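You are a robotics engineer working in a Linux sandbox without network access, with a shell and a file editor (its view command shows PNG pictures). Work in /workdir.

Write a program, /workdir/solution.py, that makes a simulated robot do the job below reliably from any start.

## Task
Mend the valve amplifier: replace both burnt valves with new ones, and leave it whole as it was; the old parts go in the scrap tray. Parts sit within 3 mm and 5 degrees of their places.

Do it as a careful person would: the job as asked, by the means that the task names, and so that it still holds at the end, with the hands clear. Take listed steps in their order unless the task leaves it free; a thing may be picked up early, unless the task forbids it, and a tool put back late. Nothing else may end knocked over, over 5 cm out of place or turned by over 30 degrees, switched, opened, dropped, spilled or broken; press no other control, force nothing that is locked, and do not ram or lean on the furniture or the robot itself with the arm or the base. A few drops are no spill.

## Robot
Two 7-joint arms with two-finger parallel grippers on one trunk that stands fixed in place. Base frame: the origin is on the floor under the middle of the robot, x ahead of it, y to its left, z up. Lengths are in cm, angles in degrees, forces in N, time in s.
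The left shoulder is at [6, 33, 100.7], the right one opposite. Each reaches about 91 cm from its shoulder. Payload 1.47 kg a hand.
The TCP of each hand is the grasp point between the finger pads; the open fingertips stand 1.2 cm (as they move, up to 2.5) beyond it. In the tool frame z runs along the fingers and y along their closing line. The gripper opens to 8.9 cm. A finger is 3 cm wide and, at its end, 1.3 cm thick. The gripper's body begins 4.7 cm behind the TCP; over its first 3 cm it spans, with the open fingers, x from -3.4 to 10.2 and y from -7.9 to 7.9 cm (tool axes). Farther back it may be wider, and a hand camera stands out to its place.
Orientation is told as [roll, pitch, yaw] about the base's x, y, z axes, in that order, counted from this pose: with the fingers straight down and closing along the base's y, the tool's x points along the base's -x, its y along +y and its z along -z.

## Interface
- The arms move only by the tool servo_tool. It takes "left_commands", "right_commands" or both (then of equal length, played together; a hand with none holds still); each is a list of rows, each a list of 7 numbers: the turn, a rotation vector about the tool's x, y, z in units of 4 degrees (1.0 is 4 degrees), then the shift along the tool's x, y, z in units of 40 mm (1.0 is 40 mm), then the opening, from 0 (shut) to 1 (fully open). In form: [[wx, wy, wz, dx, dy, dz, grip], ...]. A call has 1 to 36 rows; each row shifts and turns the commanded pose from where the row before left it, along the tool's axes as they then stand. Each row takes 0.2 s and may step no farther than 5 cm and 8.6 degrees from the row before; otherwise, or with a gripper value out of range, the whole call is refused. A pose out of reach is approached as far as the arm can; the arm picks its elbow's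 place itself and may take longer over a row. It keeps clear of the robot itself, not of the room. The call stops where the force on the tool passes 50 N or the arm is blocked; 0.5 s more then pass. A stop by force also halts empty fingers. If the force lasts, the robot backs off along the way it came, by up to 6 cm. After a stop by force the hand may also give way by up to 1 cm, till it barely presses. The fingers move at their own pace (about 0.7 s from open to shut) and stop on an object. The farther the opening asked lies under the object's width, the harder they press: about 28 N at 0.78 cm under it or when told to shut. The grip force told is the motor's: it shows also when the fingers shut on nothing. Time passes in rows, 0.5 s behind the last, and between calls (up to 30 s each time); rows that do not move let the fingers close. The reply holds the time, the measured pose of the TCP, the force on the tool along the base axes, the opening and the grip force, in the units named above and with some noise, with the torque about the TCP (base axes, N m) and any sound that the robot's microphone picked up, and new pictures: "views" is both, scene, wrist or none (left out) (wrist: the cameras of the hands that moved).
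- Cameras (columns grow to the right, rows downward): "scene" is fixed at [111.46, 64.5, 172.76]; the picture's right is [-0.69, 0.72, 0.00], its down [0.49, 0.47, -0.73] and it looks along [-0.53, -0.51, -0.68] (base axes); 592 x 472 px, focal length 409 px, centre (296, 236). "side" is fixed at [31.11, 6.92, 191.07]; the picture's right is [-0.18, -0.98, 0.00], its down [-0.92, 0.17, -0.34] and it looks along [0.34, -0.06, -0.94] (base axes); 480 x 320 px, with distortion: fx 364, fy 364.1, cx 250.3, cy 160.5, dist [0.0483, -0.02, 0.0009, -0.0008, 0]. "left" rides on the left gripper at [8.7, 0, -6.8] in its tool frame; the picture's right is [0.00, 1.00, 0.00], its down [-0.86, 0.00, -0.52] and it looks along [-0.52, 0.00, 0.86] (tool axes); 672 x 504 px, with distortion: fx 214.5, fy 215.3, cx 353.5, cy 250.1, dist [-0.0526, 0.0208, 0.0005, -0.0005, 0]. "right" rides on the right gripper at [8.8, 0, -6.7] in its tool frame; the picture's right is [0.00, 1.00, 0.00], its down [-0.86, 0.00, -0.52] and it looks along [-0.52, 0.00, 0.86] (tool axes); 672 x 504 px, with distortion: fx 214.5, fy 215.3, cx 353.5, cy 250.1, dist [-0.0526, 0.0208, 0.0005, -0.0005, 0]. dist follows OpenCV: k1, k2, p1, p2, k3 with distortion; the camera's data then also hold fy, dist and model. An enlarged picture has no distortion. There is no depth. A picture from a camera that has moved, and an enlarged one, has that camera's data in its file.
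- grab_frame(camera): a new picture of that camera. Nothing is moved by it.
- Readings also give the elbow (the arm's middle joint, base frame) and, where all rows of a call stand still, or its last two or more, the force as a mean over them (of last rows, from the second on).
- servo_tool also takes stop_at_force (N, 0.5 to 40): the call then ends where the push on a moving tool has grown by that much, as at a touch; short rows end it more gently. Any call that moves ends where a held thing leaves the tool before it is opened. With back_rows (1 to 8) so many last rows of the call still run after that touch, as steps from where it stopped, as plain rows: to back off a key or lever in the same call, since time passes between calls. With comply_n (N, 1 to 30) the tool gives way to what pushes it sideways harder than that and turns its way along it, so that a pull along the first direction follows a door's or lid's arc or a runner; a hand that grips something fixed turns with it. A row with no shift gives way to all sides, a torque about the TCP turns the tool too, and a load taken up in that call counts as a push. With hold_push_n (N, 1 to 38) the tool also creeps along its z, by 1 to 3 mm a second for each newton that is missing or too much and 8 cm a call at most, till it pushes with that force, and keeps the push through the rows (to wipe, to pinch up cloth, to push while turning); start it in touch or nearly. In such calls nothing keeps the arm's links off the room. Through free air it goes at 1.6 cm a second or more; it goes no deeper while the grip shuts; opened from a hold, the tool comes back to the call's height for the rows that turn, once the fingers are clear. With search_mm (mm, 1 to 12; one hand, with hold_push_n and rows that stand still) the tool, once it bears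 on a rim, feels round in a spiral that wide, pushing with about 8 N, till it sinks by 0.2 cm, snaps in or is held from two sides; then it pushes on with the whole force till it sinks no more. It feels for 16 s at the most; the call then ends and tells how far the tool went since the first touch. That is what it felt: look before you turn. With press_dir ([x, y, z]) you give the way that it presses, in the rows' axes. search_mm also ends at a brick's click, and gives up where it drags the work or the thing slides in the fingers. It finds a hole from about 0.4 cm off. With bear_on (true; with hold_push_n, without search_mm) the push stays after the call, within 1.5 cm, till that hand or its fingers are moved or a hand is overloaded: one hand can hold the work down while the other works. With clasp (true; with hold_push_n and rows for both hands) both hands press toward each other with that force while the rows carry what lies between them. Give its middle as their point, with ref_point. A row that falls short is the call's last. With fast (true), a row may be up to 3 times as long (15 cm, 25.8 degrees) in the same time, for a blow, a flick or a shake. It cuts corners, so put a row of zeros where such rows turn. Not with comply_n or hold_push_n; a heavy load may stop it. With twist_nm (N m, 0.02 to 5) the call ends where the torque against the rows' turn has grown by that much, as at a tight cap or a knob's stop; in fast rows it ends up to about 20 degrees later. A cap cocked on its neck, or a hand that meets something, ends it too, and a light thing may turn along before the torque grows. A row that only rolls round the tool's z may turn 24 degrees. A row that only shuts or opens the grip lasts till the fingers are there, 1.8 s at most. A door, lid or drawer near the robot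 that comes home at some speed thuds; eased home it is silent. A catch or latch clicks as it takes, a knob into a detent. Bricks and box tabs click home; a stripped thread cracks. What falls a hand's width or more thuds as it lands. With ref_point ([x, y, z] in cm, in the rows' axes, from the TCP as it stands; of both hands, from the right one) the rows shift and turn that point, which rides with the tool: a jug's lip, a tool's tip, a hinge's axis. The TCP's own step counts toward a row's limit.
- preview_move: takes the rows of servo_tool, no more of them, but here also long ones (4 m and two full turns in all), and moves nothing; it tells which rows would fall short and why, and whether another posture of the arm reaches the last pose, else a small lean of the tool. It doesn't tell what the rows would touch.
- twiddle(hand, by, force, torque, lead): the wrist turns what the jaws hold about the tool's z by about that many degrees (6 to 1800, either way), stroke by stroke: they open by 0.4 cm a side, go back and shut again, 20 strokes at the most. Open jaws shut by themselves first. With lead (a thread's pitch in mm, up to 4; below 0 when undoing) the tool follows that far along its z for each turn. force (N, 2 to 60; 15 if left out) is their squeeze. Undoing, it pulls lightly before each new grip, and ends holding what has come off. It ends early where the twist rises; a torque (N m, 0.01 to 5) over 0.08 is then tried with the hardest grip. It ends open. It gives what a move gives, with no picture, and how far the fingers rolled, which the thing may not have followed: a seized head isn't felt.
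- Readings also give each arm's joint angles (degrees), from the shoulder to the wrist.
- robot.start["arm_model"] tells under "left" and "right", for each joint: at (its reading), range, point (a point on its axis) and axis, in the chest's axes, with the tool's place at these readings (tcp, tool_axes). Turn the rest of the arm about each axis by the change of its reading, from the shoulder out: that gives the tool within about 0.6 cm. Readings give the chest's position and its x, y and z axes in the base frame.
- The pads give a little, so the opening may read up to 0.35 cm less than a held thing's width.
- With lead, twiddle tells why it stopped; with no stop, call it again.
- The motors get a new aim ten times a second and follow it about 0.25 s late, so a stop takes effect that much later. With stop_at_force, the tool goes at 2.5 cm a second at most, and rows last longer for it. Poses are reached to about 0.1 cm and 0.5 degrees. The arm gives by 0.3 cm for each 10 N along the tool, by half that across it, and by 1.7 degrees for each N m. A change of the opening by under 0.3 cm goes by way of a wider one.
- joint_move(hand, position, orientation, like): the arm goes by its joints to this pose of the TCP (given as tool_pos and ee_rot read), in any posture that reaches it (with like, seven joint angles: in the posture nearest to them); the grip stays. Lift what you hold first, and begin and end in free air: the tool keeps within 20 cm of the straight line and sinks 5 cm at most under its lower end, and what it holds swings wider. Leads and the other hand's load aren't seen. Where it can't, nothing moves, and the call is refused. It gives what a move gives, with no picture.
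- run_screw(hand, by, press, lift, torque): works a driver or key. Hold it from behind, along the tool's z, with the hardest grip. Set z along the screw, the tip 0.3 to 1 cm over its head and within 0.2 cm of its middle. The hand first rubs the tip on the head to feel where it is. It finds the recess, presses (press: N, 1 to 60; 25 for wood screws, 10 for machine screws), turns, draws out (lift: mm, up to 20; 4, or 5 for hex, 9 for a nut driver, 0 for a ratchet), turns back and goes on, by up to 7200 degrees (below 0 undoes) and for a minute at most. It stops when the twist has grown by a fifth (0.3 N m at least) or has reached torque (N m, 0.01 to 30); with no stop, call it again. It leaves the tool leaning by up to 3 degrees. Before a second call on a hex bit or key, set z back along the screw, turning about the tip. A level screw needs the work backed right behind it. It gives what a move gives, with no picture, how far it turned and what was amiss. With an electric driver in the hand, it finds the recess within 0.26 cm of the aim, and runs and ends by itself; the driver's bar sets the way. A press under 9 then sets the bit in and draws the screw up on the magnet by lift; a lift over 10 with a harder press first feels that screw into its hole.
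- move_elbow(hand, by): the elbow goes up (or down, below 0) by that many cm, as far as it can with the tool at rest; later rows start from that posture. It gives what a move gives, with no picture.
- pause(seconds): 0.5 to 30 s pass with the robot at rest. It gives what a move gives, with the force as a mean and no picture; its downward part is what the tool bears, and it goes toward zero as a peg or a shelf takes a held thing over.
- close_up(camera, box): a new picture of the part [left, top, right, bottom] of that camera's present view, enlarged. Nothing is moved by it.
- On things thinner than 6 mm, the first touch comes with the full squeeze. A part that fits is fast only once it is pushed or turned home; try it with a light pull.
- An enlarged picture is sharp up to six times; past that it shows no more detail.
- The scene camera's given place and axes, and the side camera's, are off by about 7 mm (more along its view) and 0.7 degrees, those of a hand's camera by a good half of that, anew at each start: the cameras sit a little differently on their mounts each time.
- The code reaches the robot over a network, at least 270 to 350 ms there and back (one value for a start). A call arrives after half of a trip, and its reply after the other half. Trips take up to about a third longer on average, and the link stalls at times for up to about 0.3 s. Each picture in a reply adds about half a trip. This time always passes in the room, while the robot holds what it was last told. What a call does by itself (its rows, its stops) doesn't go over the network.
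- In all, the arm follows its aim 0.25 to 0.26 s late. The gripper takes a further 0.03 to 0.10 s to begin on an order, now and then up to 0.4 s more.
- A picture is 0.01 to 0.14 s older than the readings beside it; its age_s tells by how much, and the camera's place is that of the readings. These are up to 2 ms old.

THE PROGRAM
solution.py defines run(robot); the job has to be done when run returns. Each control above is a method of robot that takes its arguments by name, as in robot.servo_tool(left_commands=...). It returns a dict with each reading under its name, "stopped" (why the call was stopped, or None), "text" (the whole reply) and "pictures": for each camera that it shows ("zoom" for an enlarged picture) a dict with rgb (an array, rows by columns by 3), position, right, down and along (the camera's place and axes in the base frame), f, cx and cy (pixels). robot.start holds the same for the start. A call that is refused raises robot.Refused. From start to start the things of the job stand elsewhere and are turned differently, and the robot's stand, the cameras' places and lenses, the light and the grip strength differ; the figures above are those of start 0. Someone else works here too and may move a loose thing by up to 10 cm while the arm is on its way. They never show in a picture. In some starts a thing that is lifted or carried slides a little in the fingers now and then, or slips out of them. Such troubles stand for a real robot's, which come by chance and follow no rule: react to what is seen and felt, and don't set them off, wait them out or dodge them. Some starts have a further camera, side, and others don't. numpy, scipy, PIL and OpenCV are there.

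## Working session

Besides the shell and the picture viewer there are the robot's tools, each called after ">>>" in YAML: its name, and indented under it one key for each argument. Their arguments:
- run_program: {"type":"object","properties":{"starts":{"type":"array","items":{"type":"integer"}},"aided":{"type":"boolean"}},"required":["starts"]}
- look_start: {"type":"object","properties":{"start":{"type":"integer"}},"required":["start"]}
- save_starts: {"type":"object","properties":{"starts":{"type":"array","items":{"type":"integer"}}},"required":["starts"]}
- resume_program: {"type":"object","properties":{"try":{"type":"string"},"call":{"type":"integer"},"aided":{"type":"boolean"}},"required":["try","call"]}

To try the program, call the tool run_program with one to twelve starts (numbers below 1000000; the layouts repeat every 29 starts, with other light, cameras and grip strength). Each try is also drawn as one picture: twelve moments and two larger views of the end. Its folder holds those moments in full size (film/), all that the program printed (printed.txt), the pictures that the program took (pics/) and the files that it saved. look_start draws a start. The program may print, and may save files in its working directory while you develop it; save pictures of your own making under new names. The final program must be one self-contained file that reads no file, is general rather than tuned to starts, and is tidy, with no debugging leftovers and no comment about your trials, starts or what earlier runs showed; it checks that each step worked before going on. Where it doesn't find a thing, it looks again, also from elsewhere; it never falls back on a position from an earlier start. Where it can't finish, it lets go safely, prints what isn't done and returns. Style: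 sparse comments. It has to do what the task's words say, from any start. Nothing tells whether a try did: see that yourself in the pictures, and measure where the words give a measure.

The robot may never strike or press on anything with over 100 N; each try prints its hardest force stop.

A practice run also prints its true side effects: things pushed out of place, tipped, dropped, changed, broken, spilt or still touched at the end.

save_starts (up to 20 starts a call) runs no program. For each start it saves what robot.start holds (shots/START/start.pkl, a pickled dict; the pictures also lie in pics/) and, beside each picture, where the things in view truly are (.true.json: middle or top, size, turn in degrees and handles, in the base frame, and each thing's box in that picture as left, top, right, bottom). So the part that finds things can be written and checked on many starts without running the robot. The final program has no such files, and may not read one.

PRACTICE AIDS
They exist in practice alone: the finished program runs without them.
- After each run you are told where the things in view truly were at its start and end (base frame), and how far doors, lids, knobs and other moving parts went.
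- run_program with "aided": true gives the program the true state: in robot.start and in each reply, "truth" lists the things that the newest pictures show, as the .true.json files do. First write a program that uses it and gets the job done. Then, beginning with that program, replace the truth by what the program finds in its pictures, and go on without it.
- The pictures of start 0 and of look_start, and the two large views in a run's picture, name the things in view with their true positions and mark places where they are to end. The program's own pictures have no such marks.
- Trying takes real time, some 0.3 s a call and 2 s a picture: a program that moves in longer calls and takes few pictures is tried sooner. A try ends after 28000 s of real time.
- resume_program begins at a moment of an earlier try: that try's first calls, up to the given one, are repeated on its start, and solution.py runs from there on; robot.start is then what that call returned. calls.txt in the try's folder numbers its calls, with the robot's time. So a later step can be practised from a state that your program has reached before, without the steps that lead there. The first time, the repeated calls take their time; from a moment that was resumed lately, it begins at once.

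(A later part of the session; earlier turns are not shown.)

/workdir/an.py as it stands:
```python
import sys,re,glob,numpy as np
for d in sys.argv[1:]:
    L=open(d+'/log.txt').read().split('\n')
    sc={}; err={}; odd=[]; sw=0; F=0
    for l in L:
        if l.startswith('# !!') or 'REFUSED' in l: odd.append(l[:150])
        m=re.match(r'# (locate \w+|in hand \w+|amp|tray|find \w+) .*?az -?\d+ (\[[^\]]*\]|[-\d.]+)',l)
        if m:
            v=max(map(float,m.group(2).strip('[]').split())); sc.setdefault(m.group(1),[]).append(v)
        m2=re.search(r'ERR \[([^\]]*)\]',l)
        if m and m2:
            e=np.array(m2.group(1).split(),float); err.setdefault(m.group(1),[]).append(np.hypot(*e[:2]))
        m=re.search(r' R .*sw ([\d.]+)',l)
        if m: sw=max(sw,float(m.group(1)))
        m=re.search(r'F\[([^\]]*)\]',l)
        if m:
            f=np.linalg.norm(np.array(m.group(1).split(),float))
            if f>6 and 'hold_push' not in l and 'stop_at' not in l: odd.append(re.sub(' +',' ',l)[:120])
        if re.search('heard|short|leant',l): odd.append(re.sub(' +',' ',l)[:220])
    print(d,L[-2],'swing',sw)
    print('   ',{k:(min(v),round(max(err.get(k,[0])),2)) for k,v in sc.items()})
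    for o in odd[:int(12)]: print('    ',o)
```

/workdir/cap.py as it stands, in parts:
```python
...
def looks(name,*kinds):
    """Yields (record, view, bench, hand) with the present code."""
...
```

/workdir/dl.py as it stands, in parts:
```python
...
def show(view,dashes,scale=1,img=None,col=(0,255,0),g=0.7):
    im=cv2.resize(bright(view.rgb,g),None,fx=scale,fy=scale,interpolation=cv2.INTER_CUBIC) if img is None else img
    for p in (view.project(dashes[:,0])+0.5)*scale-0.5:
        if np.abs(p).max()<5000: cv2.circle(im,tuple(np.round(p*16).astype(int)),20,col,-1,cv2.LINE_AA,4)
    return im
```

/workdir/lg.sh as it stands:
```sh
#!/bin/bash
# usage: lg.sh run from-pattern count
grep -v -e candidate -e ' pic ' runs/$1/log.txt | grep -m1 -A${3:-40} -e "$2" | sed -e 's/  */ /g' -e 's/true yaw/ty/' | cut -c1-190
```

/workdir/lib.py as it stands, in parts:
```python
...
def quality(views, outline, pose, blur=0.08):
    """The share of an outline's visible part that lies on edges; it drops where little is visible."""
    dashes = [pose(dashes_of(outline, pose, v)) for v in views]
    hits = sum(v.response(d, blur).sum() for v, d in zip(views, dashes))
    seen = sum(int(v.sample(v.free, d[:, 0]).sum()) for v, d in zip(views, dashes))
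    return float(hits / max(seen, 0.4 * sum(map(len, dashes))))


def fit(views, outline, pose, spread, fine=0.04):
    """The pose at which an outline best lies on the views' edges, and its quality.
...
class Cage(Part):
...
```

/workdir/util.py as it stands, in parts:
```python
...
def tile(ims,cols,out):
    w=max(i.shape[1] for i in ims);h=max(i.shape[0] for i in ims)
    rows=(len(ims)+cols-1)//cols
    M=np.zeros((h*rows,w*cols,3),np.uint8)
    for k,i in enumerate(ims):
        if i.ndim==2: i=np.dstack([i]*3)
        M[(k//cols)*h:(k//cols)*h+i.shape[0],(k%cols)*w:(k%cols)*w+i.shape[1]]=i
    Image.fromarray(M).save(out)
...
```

>>> run_program:
  starts: [58,102,104,109,111,115]
  aided: true

```text
start 58: the program crashed; ended at 30 s after 20 calls; force stops 0; side effects: none; picture: runs/019_start58/film.png
truly, at the start (base frame, cm): valve cage middle [56.6, -2.0, 86.2], turned -90.0 degrees; small valve middle [56.6, 6.1, 83.0], turned -90.0 degrees; small valve middle [56.6, 1.4, 83.0], turned -90.0 degrees; power valve middle [62.2, 29.2, 79.5], turned 70.0 degrees; power valve middle [65.0, 18.0, 76.6], turned 95.0 degrees; burnt valve middle [56.6, -4.0, 83.9], turned -90.0 degrees; burnt valve middle [56.6, -9.5, 83.9], turned -90.0 degrees; scrap tray top [58.0, -26.5, 75.4], turned -90.0 degrees; valve amplifier treble knob middle [51.5, -8.2, 77.6], turned to 150.0 degrees (shut 0.0, open 300.0); valve amplifier bass knob middle [51.5, -4.1, 77.6], turned to 150.0 degrees (shut 0.0, open 300.0); valve amplifier gain knob middle [51.5, 0.1, 77.6], turned to 150.0 degrees (shut 0.0, open 300.0); valve amplifier middle [59.8, -2.0, 80.8], turned -90.0 degrees; scrap tray middle [58.0, -26.5, 76.5], turned -90.0 degrees;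 valve holder middle [53.4, 24.4, 76.3], turned -75.0 degrees
truly, at the end (base frame, cm): valve cage middle [56.6, -2.0, 86.2], turned -90.0 degrees; small valve middle [56.6, 6.1, 83.0], turned -90.0 degrees; small valve middle [56.6, 1.4, 83.0], turned -90.0 degrees; power valve middle [62.2, 29.2, 79.5], turned 70.0 degrees; power valve middle [65.0, 18.0, 76.6], turned 95.0 degrees; burnt valve middle [56.6, -4.0, 83.9], turned -90.0 degrees; burnt valve middle [56.6, -9.5, 83.9], turned -90.0 degrees; scrap tray top [58.0, -26.5, 75.4], turned -90.0 degrees; valve amplifier middle [59.8, -2.0, 80.8], turned -90.0 degrees; valve amplifier treble knob middle [51.5, -8.2, 77.6], turned to 150.0 degrees (shut 0.0, open 300.0); valve amplifier bass knob middle [51.5, -4.1, 77.6], turned to 150.0 degrees (shut 0.0, open 300.0); scrap tray middle [58.0, -26.5, 76.5], turned -90.0 degrees; valve amplifier gain knob middle [51.5, 0.1, 77.6], turned to 150.0 degrees (shut 0.0, open 300.0); instrument cord middle [82.5, -2.6, 75.3]; valve holder middle [53.4, 24.4, 76.3], turned -75.0 degrees; amplifier power button middle [102.0, 16.0, 97.9], slid to -0.0 (shut 0.0, open 0.2)
truly, parts that move: valve amplifier treble knob turns from 0 (shut) to 300 (open) degrees: 150 at the start, 150 to 150 on the way, 150 at the end; valve amplifier bass knob turns from 0 (shut) to 300 (open) degrees: 150 at the start, 150 to 150 on the way, 150 at the end; valve amplifier gain knob turns from 0 (shut) to 300 (open) degrees: 150 at the start, 150 to 150 on the way, 150 at the end; amplifier power button slides from 0 (shut) to 2 (open) mm: -0 at the start, -0 to -0 on the way, -0 at the end
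finding the parts: too little of the desk is in view to check the camera
Traceback (most recent call last):
  File "solution.py", line 1626, in run
    try: _run0(robot)
         ~~~~~^^^^^^^
  File "solution.py", line 1576, in run
    Job(robot).run()
    ~~~~~~~~~~~~~~^^
  File "solution.py", line 1314, in run
    while todo and self.attempt(*todo[0]):
                   ~~~~~~~~~~~~^^^^^^^^^^
  File "solution.py", line 1327, in attempt
    step()
    ~~~~^^
  File "solution.py", line 1360, in find_parts
    middle = bench.spot_amp(self.first_views)
  File "solution.py", line 914, in spot_amp
    bare = np.nan_to_num(np.fmax.reduce(gather(views, "wood", self.level(4))))
                         ~~~~~~~~~~~~~~^^^^^^^^^^^^^^^^^^^^^^^^^^^^^^^^^^^^^^
ValueError: zero-size array to reduction operation fmax which has no identity

start 102: the program crashed; ended at 98 s after 40 calls; force stops 0; side effects: none; picture: runs/019_start102/film.png
truly, at the start (base frame, cm): valve cage middle [51.6, -2.0, 86.2], turned -90.0 degrees; small valve middle [51.6, 6.1, 83.0], turned -90.0 degrees; small valve middle [51.6, 1.4, 83.0], turned -90.0 degrees; power valve middle [40.6, 21.7, 79.5], turned 157.0 degrees; power valve middle [55.7, 18.4, 79.5], turned -101.0 degrees; burnt valve middle [51.6, -4.0, 83.9], turned -90.0 degrees; burnt valve middle [51.6, -9.5, 83.9], turned -90.0 degrees; scrap tray top [53.0, -26.5, 75.4], turned -90.0 degrees; valve amplifier treble knob middle [46.5, -8.2, 77.6], turned to 150.0 degrees (shut 0.0, open 300.0); valve amplifier bass knob middle [46.5, -4.1, 77.6], turned to 150.0 degrees (shut 0.0, open 300.0); scrap tray middle [53.0, -26.5, 76.5], turned -90.0 degrees; valve amplifier gain knob middle [46.5, 0.1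, 77.6], turned to 150.0 degrees (shut 0.0, open 300.0); valve amplifier middle [54.8, -2.0, 80.8], turned -90.0 degrees; valve holder middle [45.8, 25.0, 76.3], turned -91.0 degrees
truly, at the end (base frame, cm): valve cage middle [51.6, -2.0, 86.2], turned -90.0 degrees; small valve middle [51.6, 6.1, 83.0], turned -90.0 degrees; small valve middle [51.6, 1.4, 83.0], turned -90.0 degrees; power valve middle [40.6, 21.7, 79.5], turned 157.0 degrees; power valve middle [55.7, 18.4, 79.5], turned -101.0 degrees; burnt valve middle [51.6, -4.0, 83.9], turned -90.0 degrees; burnt valve middle [51.6, -9.5, 83.9], turned -90.0 degrees; scrap tray top [53.0, -26.5, 75.4], turned -90.0 degrees; valve holder middle [45.8, 25.0, 76.3], turned -91.0 degrees; channel four fader middle [75.6, 66.0, 79.6], slid to -0.0 (shut 0.0, open 5.6); main fader middle [79.4, 62.0, 80.9], slid to 4.0 (shut 0.0, open 5.6); channel three fader middle [78.3, 70.0, 80.5], slid to 2.8 (shut 0.0, open 5.6); channel two fader middle [75.6, 74.0, 79.6], slid to -0.0 (shut 0.0, open 5.6); headphones middle [82.5, 43.0, 79.0], turned -90.0 degrees; straight instrument plug middle [69.0, 28.3, 75.6], turned 0.0 degrees; channel one fader middle [76.0, 78.0, 79.7], slid to 0.4 (shut 0.0, open 5.6)
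truly, parts that move: valve amplifier treble knob turns from 0 (shut) to 300 (open) degrees: 150 at the start, 150 to 150 on the way, 150 at the end; valve amplifier bass knob turns from 0 (shut) to 300 (open) degrees: 150 at the start, 150 to 150 on the way, 150 at the end; valve amplifier gain knob turns from 0 (shut) to 300 (open) degrees: 150 at the start, 150 to 150 on the way, 150 at the end; channel four fader slides from 0 (shut) to 56 (open) mm: -0 at the start, -0 to -0 on the way, -0 at the end; main fader slides from 0 (shut) to 56 (open) mm: 40 at the start, 40 to 40 on the way, 40 at the end; channel three fader slides from 0 (shut) to 56 (open) mm: 28 at the start, 28 to 28 on the way, 28 at the end; channel two fader slides from 0 (shut) to 56 (open) mm: -0 at the start, -0 to -0 on the way, -0 at the end; channel one fader slides from 0 (shut) to 56 (open) mm: 4 at the start, 4 to 4 on the way, 4 at the end
finding the parts: two new valves were not found
Traceback (most recent call last):
  File "solution.py", line 1626, in run
    try: _run0(robot)
         ~~~~~^^^^^^^
  File "solution.py", line 1576, in run
    Job(robot).run()
    ~~~~~~~~~~~~~~^^
  File "solution.py", line 1314, in run
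    while todo and self.attempt(*todo[0]):
                   ~~~~~~~~~~~~^^^^^^^^^^
  File "solution.py", line 1327, in attempt
    step()
    ~~~~^^
  File "solution.py", line 1360, in find_parts
    middle = bench.spot_amp(self.first_views)
  File "solution.py", line 914, in spot_amp
    bare = np.nan_to_num(np.fmax.reduce(gather(views, "wood", self.level(4))))
                         ~~~~~~~~~~~~~~^^^^^^^^^^^^^^^^^^^^^^^^^^^^^^^^^^^^^^
ValueError: zero-size array to reduction operation fmax which has no identity

start 104: the program ran to its end; ended at 367 s after 207 calls; force stops 0; side effects: none; picture: runs/019_start104/film.png
truly, at the start (base frame, cm): valve cage middle [46.6, -2.0, 86.2], turned -90.0 degrees; small valve middle [46.6, 6.1, 83.0], turned -90.0 degrees; small valve middle [46.6, 1.4, 83.0], turned -90.0 degrees; power valve middle [38.2, 20.3, 79.5], turned -112.0 degrees; power valve middle [47.6, 36.0, 79.5], turned 160.0 degrees; burnt valve middle [46.6, -4.0, 83.9], turned -90.0 degrees; burnt valve middle [46.6, -9.5, 83.9], turned -90.0 degrees; scrap tray top [48.0, -26.5, 75.4], turned -90.0 degrees; valve amplifier treble knob middle [41.5, -8.2, 77.6], turned to 150.0 degrees (shut 0.0, open 300.0); valve amplifier bass knob middle [41.5, -4.1, 77.6], turned to 150.0 degrees (shut 0.0, open 300.0); valve amplifier gain knob middle [41.5, 0.1, 77.6], turned to 150.0 degrees (shut 0.0, open 300.0); valve amplifier middle [49.8, -2.0, 80.8], turned -90.0 degrees; valve holder middle [48.4, 28.3, 76.3], turned -122.0 degrees; scrap tray middle [48.0, -26.5, 76.5], turned -90.0 degrees
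truly, at the end (base frame, cm): valve cage middle [46.7, -2.0, 86.2], turned -90.0 degrees; small valve middle [46.6, 1.4, 83.0], turned -90.0 degrees; power valve middle [46.6, -9.5, 83.9], turned -112.0 degrees; power valve middle [46.6, -4.0, 83.9], turned 100.0 degrees; burnt valve middle [51.0, -23.5, 79.9], turned -91.0 degrees; burnt valve middle [45.4, -29.0, 79.9], turned -105.0 degrees; scrap tray top [48.0, -26.5, 75.4], turned -90.0 degrees; valve holder middle [48.4, 28.3, 76.3], turned -122.0 degrees
truly, parts that move: valve amplifier treble knob turns from 0 (shut) to 300 (open) degrees: 150 at the start, 150 to 150 on the way, 150 at the end; valve amplifier bass knob turns from 0 (shut) to 300 (open) degrees: 150 at the start, 150 to 150 on the way, 150 at the end; valve amplifier gain knob turns from 0 (shut) to 300 (open) degrees: 150 at the start, 150 to 150 on the way, 150 at the end; channel two fader slides from 0 (shut) to 56 (open) mm: -0 at the start, -0 to -0 on the way, -0 at the end; channel one fader slides from 0 (shut) to 56 (open) mm: 4 at the start, 4 to 4 on the way, 4 at the end; channel four fader slides from 0 (shut) to 56 (open) mm: -0 at the start, -0 to -0 on the way, -0 at the end; main fader slides from 0 (shut) to 56 (open) mm: 40 at the start, 40 to 40 on the way, 40 at the end; channel three fader slides from 0 (shut) to 56 (open) mm: 28 at the start, 28 to 28 on the way, 28 at the end
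The amplifier is mended.

start 109: the program ran to its end; ended at 472 s after 233 calls; force stops 0; side effects: none; picture: runs/019_start109/film.png
truly, at the start (base frame, cm): valve cage middle [61.6, -7.0, 86.2], turned -90.0 degrees; small valve middle [61.6, 1.1, 83.0], turned -90.0 degrees; small valve middle [61.6, -3.6, 83.0], turned -90.0 degrees; power valve middle [53.3, 23.5, 79.5], turned -47.0 degrees; power valve middle [73.3, 27.5, 79.5], turned -35.0 degrees; burnt valve middle [61.6, -9.0, 83.9], turned -90.0 degrees; burnt valve middle [61.6, -14.5, 83.9], turned -90.0 degrees; scrap tray top [63.0, -31.5, 75.4], turned -90.0 degrees; valve amplifier treble knob middle [56.5, -13.2, 77.6], turned to 150.0 degrees (shut 0.0, open 300.0); valve amplifier bass knob middle [56.5, -9.1, 77.6], turned to 150.0 degrees (shut 0.0, open 300.0); valve amplifier gain knob middle [56.5, -4.9, 77.6], turned to 150.0 degrees (shut 0.0, open 300.0); scrap tray middle [63.0, -31.5, 76.5], turned -90.0 degrees; valve amplifier middle [64.8, -7.0, 80.8], turned -90.0 degrees
truly, at the end (base frame, cm): valve cage middle [61.6, -6.9, 86.2], turned -90.0 degrees; power valve middle [61.6, -14.5, 83.9], turned -60.0 degrees; power valve middle [61.6, -9.0, 83.9], turned -110.0 degrees; burnt valve middle [66.0, -28.7, 79.9], turned -107.0 degrees; burnt valve middle [60.4, -34.3, 79.9], turned -105.0 degrees; scrap tray top [63.0, -31.5, 75.4], turned -90.0 degrees
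truly, parts that move: valve amplifier treble knob turns from 0 (shut) to 300 (open) degrees: 150 at the start, 150 to 150 on the way, 150 at the end; valve amplifier bass knob turns from 0 (shut) to 300 (open) degrees: 150 at the start, 150 to 150 on the way, 150 at the end; valve amplifier gain knob turns from 0 (shut) to 300 (open) degrees: 150 at the start, 150 to 150 on the way, 150 at the end; channel four fader slides from 0 (shut) to 56 (open) mm: -0 at the start, -0 to -0 on the way, -0 at the end; main fader slides from 0 (shut) to 56 (open) mm: 40 at the start, 40 to 40 on the way, 40 at the end; channel three fader slides from 0 (shut) to 56 (open) mm: 28 at the start, 28 to 28 on the way, 28 at the end; channel two fader slides from 0 (shut) to 56 (open) mm: -0 at the start, -0 to -0 on the way, -0 at the end; channel one fader slides from 0 (shut) to 56 (open) mm: 4 at the start, 4 to 4 on the way, 4 at the end
putting the cage back: the cage did not go down over its pins
putting the cage back: the cage did not go down over its pins
The amplifier is mended.

start 111: the program ran to its end; ended at 388 s after 211 calls; force stops 0; side effects: none; picture: runs/019_start111/film.png
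truly, at the start (base frame, cm): valve cage middle [51.6, -2.0, 86.2], turned -90.0 degrees; small valve middle [51.6, 6.1, 83.0], turned -90.0 degrees; small valve middle [51.6, 1.4, 83.0], turned -90.0 degrees; power valve middle [60.2, 20.3, 79.5], turned -142.0 degrees; power valve middle [48.9, 40.9, 76.6], turned -11.0 degrees; burnt valve middle [51.6, -4.0, 83.9], turned -90.0 degrees; burnt valve middle [51.6, -9.5, 83.9], turned -90.0 degrees; scrap tray top [53.0, -26.5, 75.4], turned -90.0 degrees; valve holder middle [50.4, 28.1, 76.3], turned -100.0 degrees; valve amplifier treble knob middle [46.5, -8.2, 77.6], turned to 150.0 degrees (shut 0.0, open 300.0); valve amplifier bass knob middle [46.5, -4.1, 77.6], turned to 150.0 degrees (shut 0.0, open 300.0); valve amplifier gain knob middle [46.5, 0.1, 77.6], turned to 150.0 degrees (shut 0.0, open 300.0); valve amplifier middle [54.8, -2.0, 80.8], turned -90.0 degrees; scrap tray middle [53.0, -26.5, 76.5], turned -90.0 degrees; straight instrument plug middle [69.0, 28.3, 75.6], turned 0.0 degrees
truly, at the end (base frame, cm): valve cage middle [51.6, -1.9, 86.2], turned -90.0 degrees; small valve middle [51.6, 6.1, 83.0], turned -90.0 degrees; small valve middle [51.6, 1.4, 83.0], turned -90.0 degrees; power valve middle [51.6, -9.5, 83.9], turned -157.0 degrees; power valve middle [51.6, -4.0, 83.9], turned -48.0 degrees; burnt valve middle [56.1, -23.6, 79.9], turned -105.0 degrees; burnt valve middle [50.5, -29.1, 79.9], turned -135.0 degrees; scrap tray top [53.0, -26.5, 75.4], turned -90.0 degrees
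truly, parts that move: valve amplifier treble knob turns from 0 (shut) to 300 (open) degrees: 150 at the start, 150 to 150 on the way, 150 at the end; valve amplifier bass knob turns from 0 (shut) to 300 (open) degrees: 150 at the start, 150 to 150 on the way, 150 at the end; valve amplifier gain knob turns from 0 (shut) to 300 (open) degrees: 150 at the start, 150 to 150 on the way, 150 at the end; channel four fader slides from 0 (shut) to 56 (open) mm: -0 at the start, -0 to -0 on the way, -0 at the end; main fader slides from 0 (shut) to 56 (open) mm: 40 at the start, 40 to 40 on the way, 40 at the end; channel three fader slides from 0 (shut) to 56 (open) mm: 28 at the start, 28 to 28 on the way, 28 at the end; channel two fader slides from 0 (shut) to 56 (open) mm: -0 at the start, -0 to -0 on the way, -0 at the end; channel one fader slides from 0 (shut) to 56 (open) mm: 4 at the start, 4 to 4 on the way, 4 at the end
The amplifier is mended.

start 115: the program ran to its end; ended at 387 s after 208 calls; force stops 0; side effects: none; picture: runs/019_start115/film.png
truly, at the start (base frame, cm): valve cage middle [51.6, -12.0, 86.2], turned -90.0 degrees; small valve middle [51.6, -3.9, 83.0], turned -90.0 degrees; small valve middle [51.6, -8.6, 83.0], turned -90.0 degrees; power valve middle [42.0, 8.9, 79.5], turned -139.0 degrees; power valve middle [50.2, 26.0, 79.5], turned 162.0 degrees; burnt valve middle [51.6, -14.0, 83.9], turned -90.0 degrees; burnt valve middle [51.6, -19.5, 83.9], turned -90.0 degrees; scrap tray top [53.0, -36.5, 75.4], turned -90.0 degrees; valve holder middle [49.0, 13.0, 76.3], turned -90.0 degrees; valve amplifier treble knob middle [46.5, -18.2, 77.6], turned to 150.0 degrees (shut 0.0, open 300.0); valve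 amplifier bass knob middle [46.5, -14.1, 77.6], turned to 150.0 degrees (shut 0.0, open 300.0); valve amplifier gain knob middle [46.5, -9.9, 77.6], turned to 150.0 degrees (shut 0.0, open 300.0); valve amplifier middle [54.8, -12.0, 80.8], turned -90.0 degrees; scrap tray middle [53.0, -36.5, 76.5], turned -90.0 degrees; straight instrument plug middle [69.0, 18.3, 75.6], turned 0.0 degrees
truly, at the end (base frame, cm): valve cage middle [51.5, -12.1, 86.2], turned -90.0 degrees; small valve middle [51.6, -3.9, 83.0], turned -90.0 degrees; small valve middle [51.6, -8.6, 83.0], turned -90.0 degrees; power valve middle [51.6, -19.5, 83.9], turned -139.0 degrees; power valve middle [51.6, -14.0, 83.9], turned 117.0 degrees; burnt valve middle [56.2, -33.5, 79.9], turned -105.0 degrees; burnt valve middle [50.5, -39.0, 79.9], turned -150.0 degrees; scrap tray top [53.0, -36.5, 75.4], turned -90.0 degrees
truly, parts that move: valve amplifier treble knob turns from 0 (shut) to 300 (open) degrees: 150 at the start, 150 to 150 on the way, 150 at the end; valve amplifier bass knob turns from 0 (shut) to 300 (open) degrees: 150 at the start, 150 to 150 on the way, 150 at the end; valve amplifier gain knob turns from 0 (shut) to 300 (open) degrees: 150 at the start, 150 to 150 on the way, 150 at the end; channel four fader slides from 0 (shut) to 56 (open) mm: -0 at the start, -0 to -0 on the way, -0 at the end; main fader slides from 0 (shut) to 56 (open) mm: 40 at the start, 40 to 40 on the way, 40 at the end; channel three fader slides from 0 (shut) to 56 (open) mm: 28 at the start, 28 to 28 on the way, 28 at the end; channel two fader slides from 0 (shut) to 56 (open) mm: -0 at the start, -0 to -0 on the way, -0 at the end; channel one fader slides from 0 (shut) to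 56 (open) mm: 4 at the start, 4 to 4 on the way, 4 at the end
The amplifier is mended.
```

```bash
cd /workdir; python3 - <<'E'
import util,glob,numpy as np,cv2
from PIL import Image
f=[x for x in sorted(glob.glob('runs/019_start58/pics/*.png')) if '000_' not in x]
g=[x for x in sorted(glob.glob('runs/019_start102/pics/*left.png')) if '000_' not in x]
util.tile([cv2.resize(np.array(Image.open(x).convert('RGB')),None,fx=.7,fy=.7,interpolation=cv2.INTER_AREA) for x in f[:3]+g[:6]],3,'v/m1.png')
E
grep '#' runs/019_start102/log.txt | cut -c1-150; ./lg.sh 019_start109 'putting the cage' 62 | tail -48
```

```text
# == finding the parts  
# desk  75.1 4 [ 8.48  0.32 -7.01]
# desk  75.05 6 [ 8.44 -0.23 -5.65]
# find amp [54.78 -2.   75.05] yaw -0.1 tilt 0.0 az -0 0.55
# find tray [ 53.21 -26.39  75.05] yaw 0.1 tilt 0.0 az 0 0.56
# candidate [96.89 13.1  76.74] yaw 90.0 tilt 91.9 az -75 0.19
# candidate [86.75 48.53 76.44] yaw 0.0 tilt 91.9 az 162 0.14
# candidate [86.37 37.82 76.51] yaw -180.0 tilt 92.0 az 4 0.17
# candidate [97.32 33.56 76.72] yaw -90.0 tilt 91.9 az 70 0.19
# candidate [97.05 31.04 76.56] yaw -90.0 tilt 91.9 az 77 0.19
# candidate [55.68 18.41 79.53] yaw 0.0 tilt 0.0 az 0 0.55
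# candidate [73.   67.   76.43] yaw -90.0 tilt 92.0 az 91 0.22
# candidate [73.   70.52 76.46] yaw -90.0 tilt 91.9 az 69 0.25
# candidate [85.5  25.83 76.67] yaw -90.0 tilt 92.0 az 97 0.1
# candidate [80.17 37.56 76.69] yaw -180.0 tilt 92.0 az -11 0.16
# candidate [73.66 40.   79.53] yaw 0.0 tilt 0.0 az 0 0.14
# candidate [76.5  52.67 76.52] yaw 90.0 tilt 91.9 az -103 0.17
# candidate [68.77 27.32 76.57] yaw 90.0 tilt 91.7 az -121 0.08
# candidate [ 94.   -33.68  76.65] yaw 90.0 tilt 91.9 az -107 0.17
# !! finding the parts: two new valves were not found  
# == finding the parts  
 193 t368 L servo32 [ 61.77 -7.06 102.93] az 270 tl 15 w 1.40 F[ 0 0 -3] J3 17 J7 -56 sw 3.1 
# amp [64.82 -7.02 74.94] yaw -0.3 tilt 0.0 az -0 0.45 0.08 ERR [ 0.02 -0.02 -0.03] ty -90.0 tilt 0
# in hand cage [61.8 -6.91 90.39] yaw -0.1 tilt 0.8 az 60 [0.32 0.6 0.67] [ 0.03 0.25 -0.1 ] ERR [0.14 0.36 1.01] ty -90.0 tilt 2
 196 t374 L servo1 [ 61.45 -7.43 102.56] az 269 tl 15 w 1.40 F[ 0 0 -3] J3 16 J7 -56 sw 3.1 
 197 t375 L servo1 [ 61.5 -7.25 102.61] az 270 tl 15 w 1.40 F[ 0 1 -3] J3 16 J7 -55 sw 3.1 
# TRUTH valve cage [61.5, -7.3, 87.6] yaw -90.0 tilt 1
 198 t378 L servo15 [61.49 -7.27 95.46] az 270 tl 14 w 1.40 F[ 0 -1 -1] J3 16 J7 -57 sw 3.2 {'stop_at_force': 6} 
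# amp [64.82 -7. 74.94] yaw -0.1 tilt 0.0 az -0 0.42 0.07 ERR [ 0.02 0. -0.03] ty -90.0 tilt 0
# in hand cage [61.65 -6.9 82.92] yaw 0.1 tilt 0.3 az -121 [0.55 0.6 0.55] [-0. -0. 0.] ERR [0.13 0.27 1.14] ty -90.0 tilt 0
 201 t384 L servo1 [61.51 -7.15 95.16] az 270 tl 14 w 1.40 F[ 0 2 -2] J3 16 J7 -57 sw 3.3 
 202 t385 L servo1 [61.58 -7.16 95.16] az 270 tl 14 w 1.40 F[-1 4 0] J3 16 J7 -57 sw 3.2 
 203 t387 L servo14 [61.59 -7.24 94.26] az 270 tl 15 w 1.40 F[-1 1 -2] J3 17 J7 -57 sw 3.3 {'stop_at_force': 6} TOUCH 
# lowered True [0.04 0.03 1.28] ERR [0.09 0.25 1.04] ty -90.0 tilt 1
 204 t405 L servo3 [61.54 -6.9 93.89] az -89 tl 16 w 1.40 F[0 0 4] J3 18 J7 -57 sw 3.4 {'hold_push_n': 8, 'search_mm': 5} the left tool went since the first touch: [-0.09, 0.35, -0.38]
 205 t406 L servo4 [61.52 -6.89 93.9 ] az -89 tl 16 w 1.40 F[ 3 -2 3] J3 18 J7 -57 sw 3.4 
 206 t408 L servo4 [61.54 -6.89 93.89] az -90 tl 16 w 1.40 F[1 0 2] J3 18 J7 -57 sw 3.4 
 207 t410 L servo4 [61.54 -6.89 93.89] az -90 tl 16 w 1.40 F[0 0 4] J3 18 J7 -57 sw 3.4 
 208 t412 L servo4 [61.54 -6.89 93.89] az -90 tl 16 w 1.40 F[ 2 -1 2] J3 18 J7 -57 sw 3.4 
 209 t413 L servo4 [61.58 -6.87 93.89] az -89 tl 16 w 1.40 F[ 0 -1 2] J3 17 J7 -57 sw 3.4 
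 210 t415 L servo4 [61.58 -6.87 93.89] az -89 tl 16 w 1.40 F[-1 -3 0] J3 18 J7 -57 sw 3.4 
 211 t417 L servo1 [61.63 -6.88 95. ] az -89 tl 16 w 1.40 F[-1 0 -3] J3 17 J7 -56 sw 3.4 
# !! putting the cage back: the cage did not go down over its pins 
# == putting the cage back 
 212 t418 L servo1 [61.55 -7.19 95.04] az -89 tl 14 w 1.40 F[ 0 0 -3] J3 17 J7 -56 sw 3.3 {'stop_at_force': 6} 
# amp [64.79 -6.96 74.94] yaw -0.1 tilt 0.0 az -0 0.44 0.05 ERR [-0.01 0.04 -0.03] ty -90.0 tilt 0
# in hand cage [61.59 -6.67 82.3 ] yaw 0.4 tilt 2.6 az -90 [0.57 0.65 0.68] [-0.04 0.18 -0.2 ] ERR [0.1 0.27 0.62] ty -90.0 tilt 1
 215 t424 L servo1 [61.73 -6.75 95.07] az -89 tl 17 w 1.40 F[ 0 1 -2] J3 18 J7 -58 sw 3.5 
 216 t425 L servo1 [61.55 -6.87 95.19] az -90 tl 17 w 1.40 F[-1 1 -3] J3 18 J7 -58 sw 3.5 
 217 t428 L servo14 [61.49 -6.87 93.91] az 270 tl 17 w 1.40 F[ 1 -2 -2] J3 19 J7 -59 sw 3.5 {'stop_at_force': 6} TOUCH 
# lowered True [-0.03 -0.06 0.73] ERR [0.05 0.02 0.58] ty -90.0 tilt 0
 218 t445 L servo3 [61.75 -6.99 93.79] az -90 tl 17 w 1.40 F[-1 6 5] J3 19 J7 -58 sw 3.5 {'hold_push_n': 8, 'search_mm': 5} the left tool went since the first touch: [0.26, -0.11, -0.1]
 219 t447 L servo4 [61.71 -6.98 93.77] az -90 tl 17 w 1.40 F[0 3 3] J3 19 J7 -58 sw 3.5 
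 220 t449 L servo4 [61.64 -6.97 93.76] az -90 tl 17 w 1.40 F[0 2 0] J3 19 J7 -58 sw 3.5 
 221 t450 L servo4 [61.6 -6.97 93.76] az -89 tl 17 w 1.40 F[ 1 3 -2] J3 19 J7 -58 sw 3.5 
 222 t452 L servo4 [61.61 -6.97 93.76] az -89 tl 17 w 1.40 F[1 1 0] J3 19 J7 -58 sw 3.5 
 223 t454 L servo1 [61.53 -6.89 94.96] az -89 tl 17 w 1.40 F[-1 0 -3] J3 19 J7 -58 sw 3.5 
# !! putting the cage back: the cage did not go down over its pins 
# == putting the cage back 
 224 t455 L servo1 [61.49 -6.83 95.46] az -90 tl 17 w 1.40 F[ 0 0 -3] J3 19 J7 -58 sw 3.5 {'stop_at_force': 6} 
# amp [64.83 -7. 74.94] yaw -0.1 tilt 0.0 az -0 0.46 0.07 ERR [ 0.03 -0. -0.03] ty -90.0 tilt 0
# in hand cage [61.49 -6.52 82.52] yaw 0.1 tilt 2.8 az -87 [0.24 0.69 0.72] [-0.01 0.29 -0.19] ERR [0. 0.1 0.24] ty -90.0 tilt 0
 227 t461 L servo1 [61.5 -6.6 95.47] az -90 tl 19 w 1.40 F[ 0 0 -4] J3 20 J7 -60 sw 3.7 
 228 t462 L servo1 [61.58 -6.59 95.38] az 270 tl 19 w 1.40 F[ 0 2 -1] J3 20 J7 -60 sw 3.7 
 229 t465 L servo14 [61.6 -6.74 93.72] az 270 tl 20 w 1.40 F[ 0 -1 -2] J3 20 J7 -61 sw 3.7 {'stop_at_force': 6} TOUCH 
# lowered True [-0.02 -0.1 0.35] ERR [ 0.02 -0.18 0.2 ] ty -90.0 tilt 0
 230 t466 L servo1 [61.6 -6.73 93.72] az 270 tl 20 w 4.56 F[0 0 0] J3 20 J7 -61 sw 3.7 
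# locate cage [61.67 -6.94 80.23] yaw -0.3 tilt 0.9 az -106 0.75 ERR [ 0.05 -0.13 -0.25] ty -90.0 tilt 0
# == clearing the left hand 
```

View /workdir/v/m1.png

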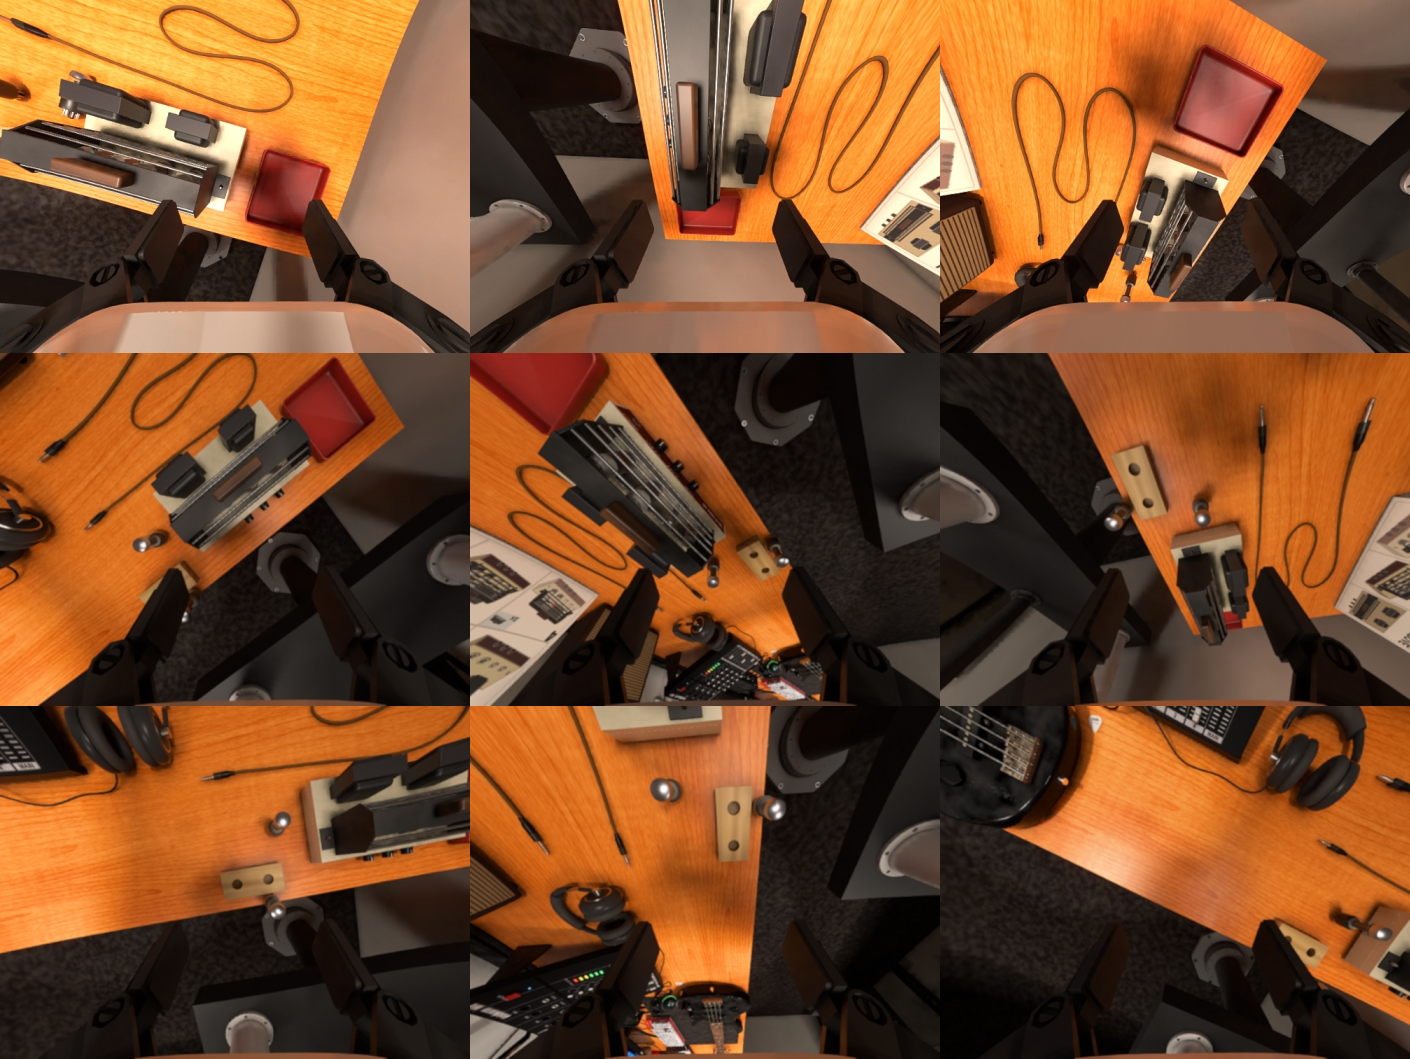

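```bash
cd /workdir && ./lg.sh 019_start109 'putting the cage' 15; python3 an.py runs/019_start1{04,09,11,15} | grep -v -e pop -e snap | cut -c1-330; (python3 cap.py runs/019_start109 runs/019_start104 & python3 cap.py runs/019_start111 runs/019_start115; wait) | grep runs
```

```text
# == putting the cage back 
 180 t342 L servo2 [61.58 -9.02 96.3 ] az -75 tl 12 w 4.60 F[0 1 0] J3 22 J7 -36 sw 3.2 
 181 t344 L joint [60.99 49.96 96.51] az 270 tl 15 w 4.60 F[0 0 0] J3 0 J7 -116 sw 27.9 
 182 t346 L servo3 [61.06 49.87 90.39] az 270 tl 15 w 4.60 F[ 0 -1 1] J3 1 J7 -118 sw 27.8 
# locate cage [61.03 49.91 74.94] yaw -0.1 tilt 0.0 az -90 0.74 ERR [ 0.03 0.01 -0.04] ty -90.0 tilt 0
 184 t348 L servo1 [61.13 49.81 90.38] az 270 tl 15 w 4.60 F[ 0 -1 0] J3 1 J7 -118 sw 27.8 
 185 t351 L servo7 [61.03 49.86 87.37] az 270 tl 15 w 4.60 F[ 0 0 -2] J3 1 J7 -119 sw 27.7 {'stop_at_force': 5} 
# locate cage [61.02 49.91 74.94] yaw -0.1 tilt 0.0 az -90 0.76 ERR [ 0.02 0.01 -0.04] ty -90.0 tilt 0
 187 t353 L servo1 [61.05 49.89 87.29] az 270 tl 15 w 4.60 F[0 0 0] J3 1 J7 -119 sw 27.7 
 188 t354 L servo1 [61.05 49.89 87.38] az 270 tl 15 w 4.60 F[0 0 1] J3 1 J7 -119 sw 27.7 
 189 t356 L servo1 [61.01 49.94 87.38] az 270 tl 15 w 1.40 F[0 0 1] J3 1 J7 -119 sw 27.9 
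 190 t357 L servo2 [61.01 49.92 89.49] az 270 tl 15 w 1.40 F[ 0 0 -3] J3 1 J7 -118 sw 27.8 
# in hand cage [61.03 49.87 77.05] yaw 0.0 tilt 0.1 az 134 [0.76 0.78] [0. 0. 0.] ERR [ 0.02 -0.02 -0.03] ty -90.0 tilt 0
 192 t360 L servo1 [61.1 49.98 89.89] az 270 tl 15 w 1.40 F[-1 0 -3] J3 1 J7 -118 sw 27.8 
# TRUTH valve cage [61.7, -7.2, 95.1] yaw -90.0 tilt 2
 193 t368 L servo32 [ 61.77 -7.06 102.93] az 270 tl 15 w 1.40 F[ 0 0 -3] J3 17 J7 -56 sw 3.1 
runs/019_start104 cpu 90 s swing 12.5
    {'find amp': (0.54, 0), 'find tray': (0.58, 0), 'locate cage': (0.7, np.float64(0.11)), 'in hand cage': (0.74, np.float64(0.07)), 'locate burnt': (0.67, np.float64(0.12)), 'tray': (0.82, np.float64(0.12)), 'in hand burnt': (0.72, np.float64(0.15)), 'locate new': (0.7, np.float64(0.09)), 'in hand new': (0.69, np.float64(0.13)
runs/019_start109 cpu 75 s swing 11.3
    {'find amp': (0.59, 0), 'find tray': (0.63, 0), 'locate cage': (0.72, np.float64(0.14)), 'in hand cage': (0.6, np.float64(0.39)), 'locate burnt': (0.65, np.float64(0.11)), 'tray': (0.86, np.float64(0.13)), 'in hand burnt': (0.74, np.float64(0.08)), 'locate new': (0.74, np.float64(0.08)), 'in hand new': (0.65, np.float64(0.12
      135 t263 L servo4 [ 61.6 -14.49 86.54] az -30 tl 12 w 2.82 F[2 0 6] J3 8 J7 16 sw 1.6 
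     # !! putting the cage back: the cage did not go down over its pins  
     # !! putting the cage back: the cage did not go down over its pins  
runs/019_start111 cpu 73 s swing 11.5
    {'find amp': (0.59, 0), 'find tray': (0.56, 0), 'locate cage': (0.66, np.float64(0.11)), 'in hand cage': (0.82, np.float64(0.08)), 'locate burnt': (0.69, np.float64(0.06)), 'tray': (0.73, np.float64(0.41)), 'in hand burnt': (0.75, np.float64(0.06)), 'locate new': (0.72, np.float64(0.11)), 'in hand new': (0.72, np.float64(0.1
      144 t267 L servo4 [51.57 -9.5 86.64] az -30 tl 0 w 2.83 F[ 1 -5 -4] J3 11 J7 18 sw 2.6 
      170 t313 L servo4 [49.93 -3.55 85.52] az -15 tl 66 w 2.86 F[ 1 -1 6] J3 11 J7 152 sw 3.7 
      178 t326 L servo4 [49.95 -3.54 85.54] az -15 tl 65 w 2.86 F[ 4 -3 -4] J3 11 J7 152 sw 3.7 
runs/019_start115 cpu 94 s swing 12.5
    {'find amp': (0.58, 0), 'find tray': (0.57, 0), 'locate cage': (0.7, np.float64(0.08)), 'in hand cage': (0.75, np.float64(0.1)), 'locate burnt': (0.69, np.float64(0.08)), 'tray': (0.66, np.float64(0.38)), 'in hand burnt': (0.72, np.float64(0.09)), 'locate new': (0.69, np.float64(0.04)), 'in hand new': (0.7, np.float64(0.06))
      142 t269 L servo4 [ 51.58 -19.48 86.57] az -45 tl 12 w 2.85 F[ 4 -5 -4] J3 6 J7 8 sw 1.6 
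      176 t328 L servo4 [ 51.52 -13.91 86.65] az -60 tl 0 w 2.82 F[ 2 -2 -6] J3 11 J7 -10 sw 1.9 Traceback (most recent call last):
  File "/workdir/cap.py", line 47, in <module>
    for p in sys.argv[1:]: capture(p)
                           ~~~~~~~^^^
  File "/workdir/cap.py", line 25, in capture
    wrap(M.Job,'look_at_tray')
    ~~~~^^^^^^^^^^^^^^^^^^^^^^
  File "/workdir/cap.py", line 13, in wrap
    f=getattr(cls,name)
AttributeError: type object 'Job' has no attribute 'look_at_tray'
Traceback (most recent call last):
  File "/workdir/cap.py", line 47, in <module>
    for p in sys.argv[1:]: capture(p)
                           ~~~~~~~^^^
  File "/workdir/cap.py", line 25, in capture
    wrap(M.Job,'look_at_tray')
    ~~~~^^^^^^^^^^^^^^^^^^^^^^
  File "/workdir/cap.py", line 13, in wrap
    f=getattr(cls,name)
AttributeError: type object 'Job' has no attribute 'look_at_tray'
```

```bash
cd /workdir && sed -i "s/wrap(M.Job,'look_at_tray')/wrap(M.Hand,'look_at_tray')/" cap.py && sed -i "s/round(max(err.get(k,\[0\])),2)/round(float(max(err.get(k,[0]))),2)/; s/f>6 and/f>12 and/" an.py; (python3 cap.py runs/019_start109 runs/019_start104 & python3 cap.py runs/019_start111 runs/019_start115; wait) | grep runs; cat > /tmp/a.py <<'E'
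import sys; sys.path.insert(0,'/workdir')
from lib import *
import cap,lib,time,dl,util
ims=[]
for r,v,b,h in cap.looks('019_start109','look_at_load'):
    if r['obj'].name=='cage' and r['call']>190:
        t=[t for t in r['truth'] if t['name']=='valve cage'][0]; print(r['call'],t['centre'],t['tilt'],r['posts'][2].p,v.size,v.focal)
        ims.append(dl.show(v,r['posts'][2](Cage.outline),1,g=0.6))
util.tile(ims[:4],2,'v/m1.png')
E
python3 /tmp/a.py
```

```text
runs/019_start109 53
runs/019_start104 49
runs/019_start111 49
runs/019_start115 49
194 [61.7, -7.2, 95.1] 2 [61.8  -6.91 90.39] (672, 506) [251.6 251.6]
199 [61.5, -7.2, 87.5] 0 [61.65 -6.9  82.92] (672, 506) [256.8 256.8]
213 [61.5, -7.2, 87.4] 1 [61.59 -6.67 82.3 ] (672, 506) [256.8 256.8]
225 [61.5, -6.9, 88.0] 0 [61.49 -6.52 82.52] (672, 506) [256.8 256.8]
```

View /workdir/v/m1.png

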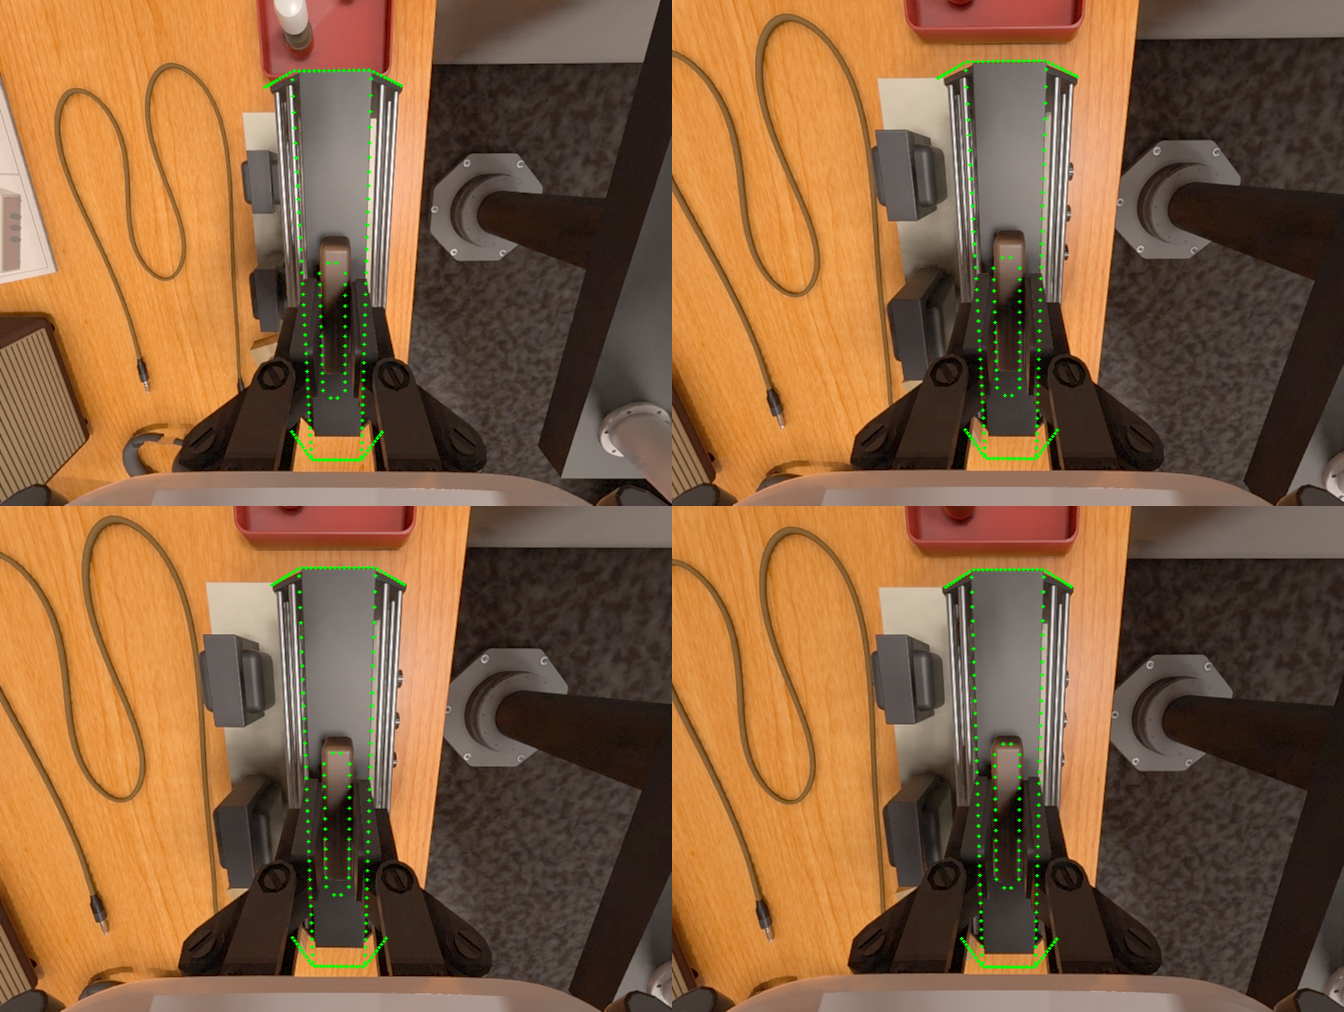

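```bash
cd /workdir && cat > /tmp/a.py <<'E'
import sys; sys.path.insert(0,'/workdir')
from lib import *
import cap,lib,time,dl,util
for name in sys.argv[1:]:
  for r,v,b,h in cap.looks(name,'look_at_load'):
    if r['obj'].name=='cage':
        t=[t for t in r['truth'] if t['name']=='valve cage'][0]; prior=r['posts'][2]
        E=lambda p:(p((0,0,5.72))-t['centre'])
        s='%d prior %.2f %s |'%(r['call'],quality([v],Cage.outline,prior),E(prior))
        for sp in ((0.3,2,0.8,10,3,2),(0.3,1.5,1.6,8,3,2)):
            t0=time.time(); p,sc=fit([v],Cage.outline,prior,sp); s+=' %.2f %s tilt %.1f (%d) %.1fs |'%(sc,E(p),p.tilt,t['tilt'],time.time()-t0)
        print(s)
E
python3 /tmp/a.py 019_start109 019_start104 018_start1
```

```text
55 prior 0.79 [-0.06  0.01 -0.17] | 0.78 [-0.01 -0.02 -0.11] tilt 1.8 (0) 1.1s | 0.77 [-0.01 -0.02 -0.11] tilt 2.0 (0) 1.3s |
190 prior 0.76 [ 0.02 -0.02 -0.03] | 0.78 [ 0.05 -0.02  0.03] tilt 2.1 (0) 1.1s | 0.77 [ 0.05 -0.01  0.07] tilt 2.1 (0) 1.8s |
194 prior 0.60 [0.14 0.36 1.01] | 0.57 [0.19 0.06 0.2 ] tilt 3.8 (2) 2.9s | 0.74 [ 0.08 -0.06 -0.16] tilt 1.0 (2) 3.2s |
199 prior 0.55 [0.13 0.27 1.14] | 0.55 [0.06 0.14 0.34] tilt 2.8 (0) 1.1s | 0.73 [ 0.04 -0.08 -0.02] tilt 0.9 (0) 2.0s |
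213 prior 0.65 [0.1  0.27 0.62] | 0.76 [ 0.03  0.03 -0.17] tilt 1.4 (1) 3.4s | 0.77 [ 0.07  0.04 -0.18] tilt 1.4 (1) 5.2s |
225 prior 0.69 [0.   0.1  0.24] | 0.72 [-0.01  0.   -0.09] tilt 1.6 (0) 1.9s | 0.74 [-0.01  0.01 -0.09] tilt 1.7 (0) 1.7s |
57 prior 0.78 [-0.01  0.02 -0.01] | 0.83 [ 0.01 -0.03  0.04] tilt 1.7 (0) 1.3s | 0.79 [ 0.01 -0.03  0.04] tilt 1.8 (0) 2.1s |
188 prior 0.79 [-0.03 -0.02 -0.08] | 0.79 [-0.02 -0.06 -0.01] tilt 2.1 (0) 1.2s | 0.80 [-0.03 -0.05  0.06] tilt 2.5 (0) 1.3s |
193 prior 0.73 [ 0.03  0.06 -0.14] | 0.74 [ 0.07  0.04 -0.13] tilt 1.0 (0) 1.1s | 0.74 [ 0.05  0.04 -0.12] tilt 0.9 (0) 1.3s |
198 prior 0.78 [-0.04  0.   -0.08] | 0.79 [-0.01 -0.03 -0.02] tilt 1.3 (0) 0.8s | 0.79 [-0.02 -0.04 -0.03] tilt 1.2 (0) 1.1s |
55 prior 0.76 [ 0.03 -0.06 -0.07] | 0.82 [ 0.07 -0.03 -0.02] tilt 1.4 (0) 0.9s | 0.81 [ 0.04 -0.03 -0.01] tilt 1.6 (0) 1.0s |
185 prior 0.82 [-0.06  0.    0.  ] | 0.80 [-0.02 -0.04 -0.07] tilt 0.7 (0) 0.7s | 0.80 [-0.04 -0.05 -0.07] tilt 0.8 (0) 0.8s |
189 prior 0.81 [-0.03  0.02 -0.06] | 0.80 [-0.01  0.01 -0.09] tilt 0.6 (0) 0.8s | 0.79 [ 0.01  0.01 -0.07] tilt 0.6 (0) 0.8s |
194 prior 0.77 [ 0.01  0.02 -0.12] | 0.74 [-0.01  0.03 -0.04] tilt 1.3 (0) 0.8s | 0.75 [-0.02  0.01 -0.04] tilt 1.3 (0) 0.8s |
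```

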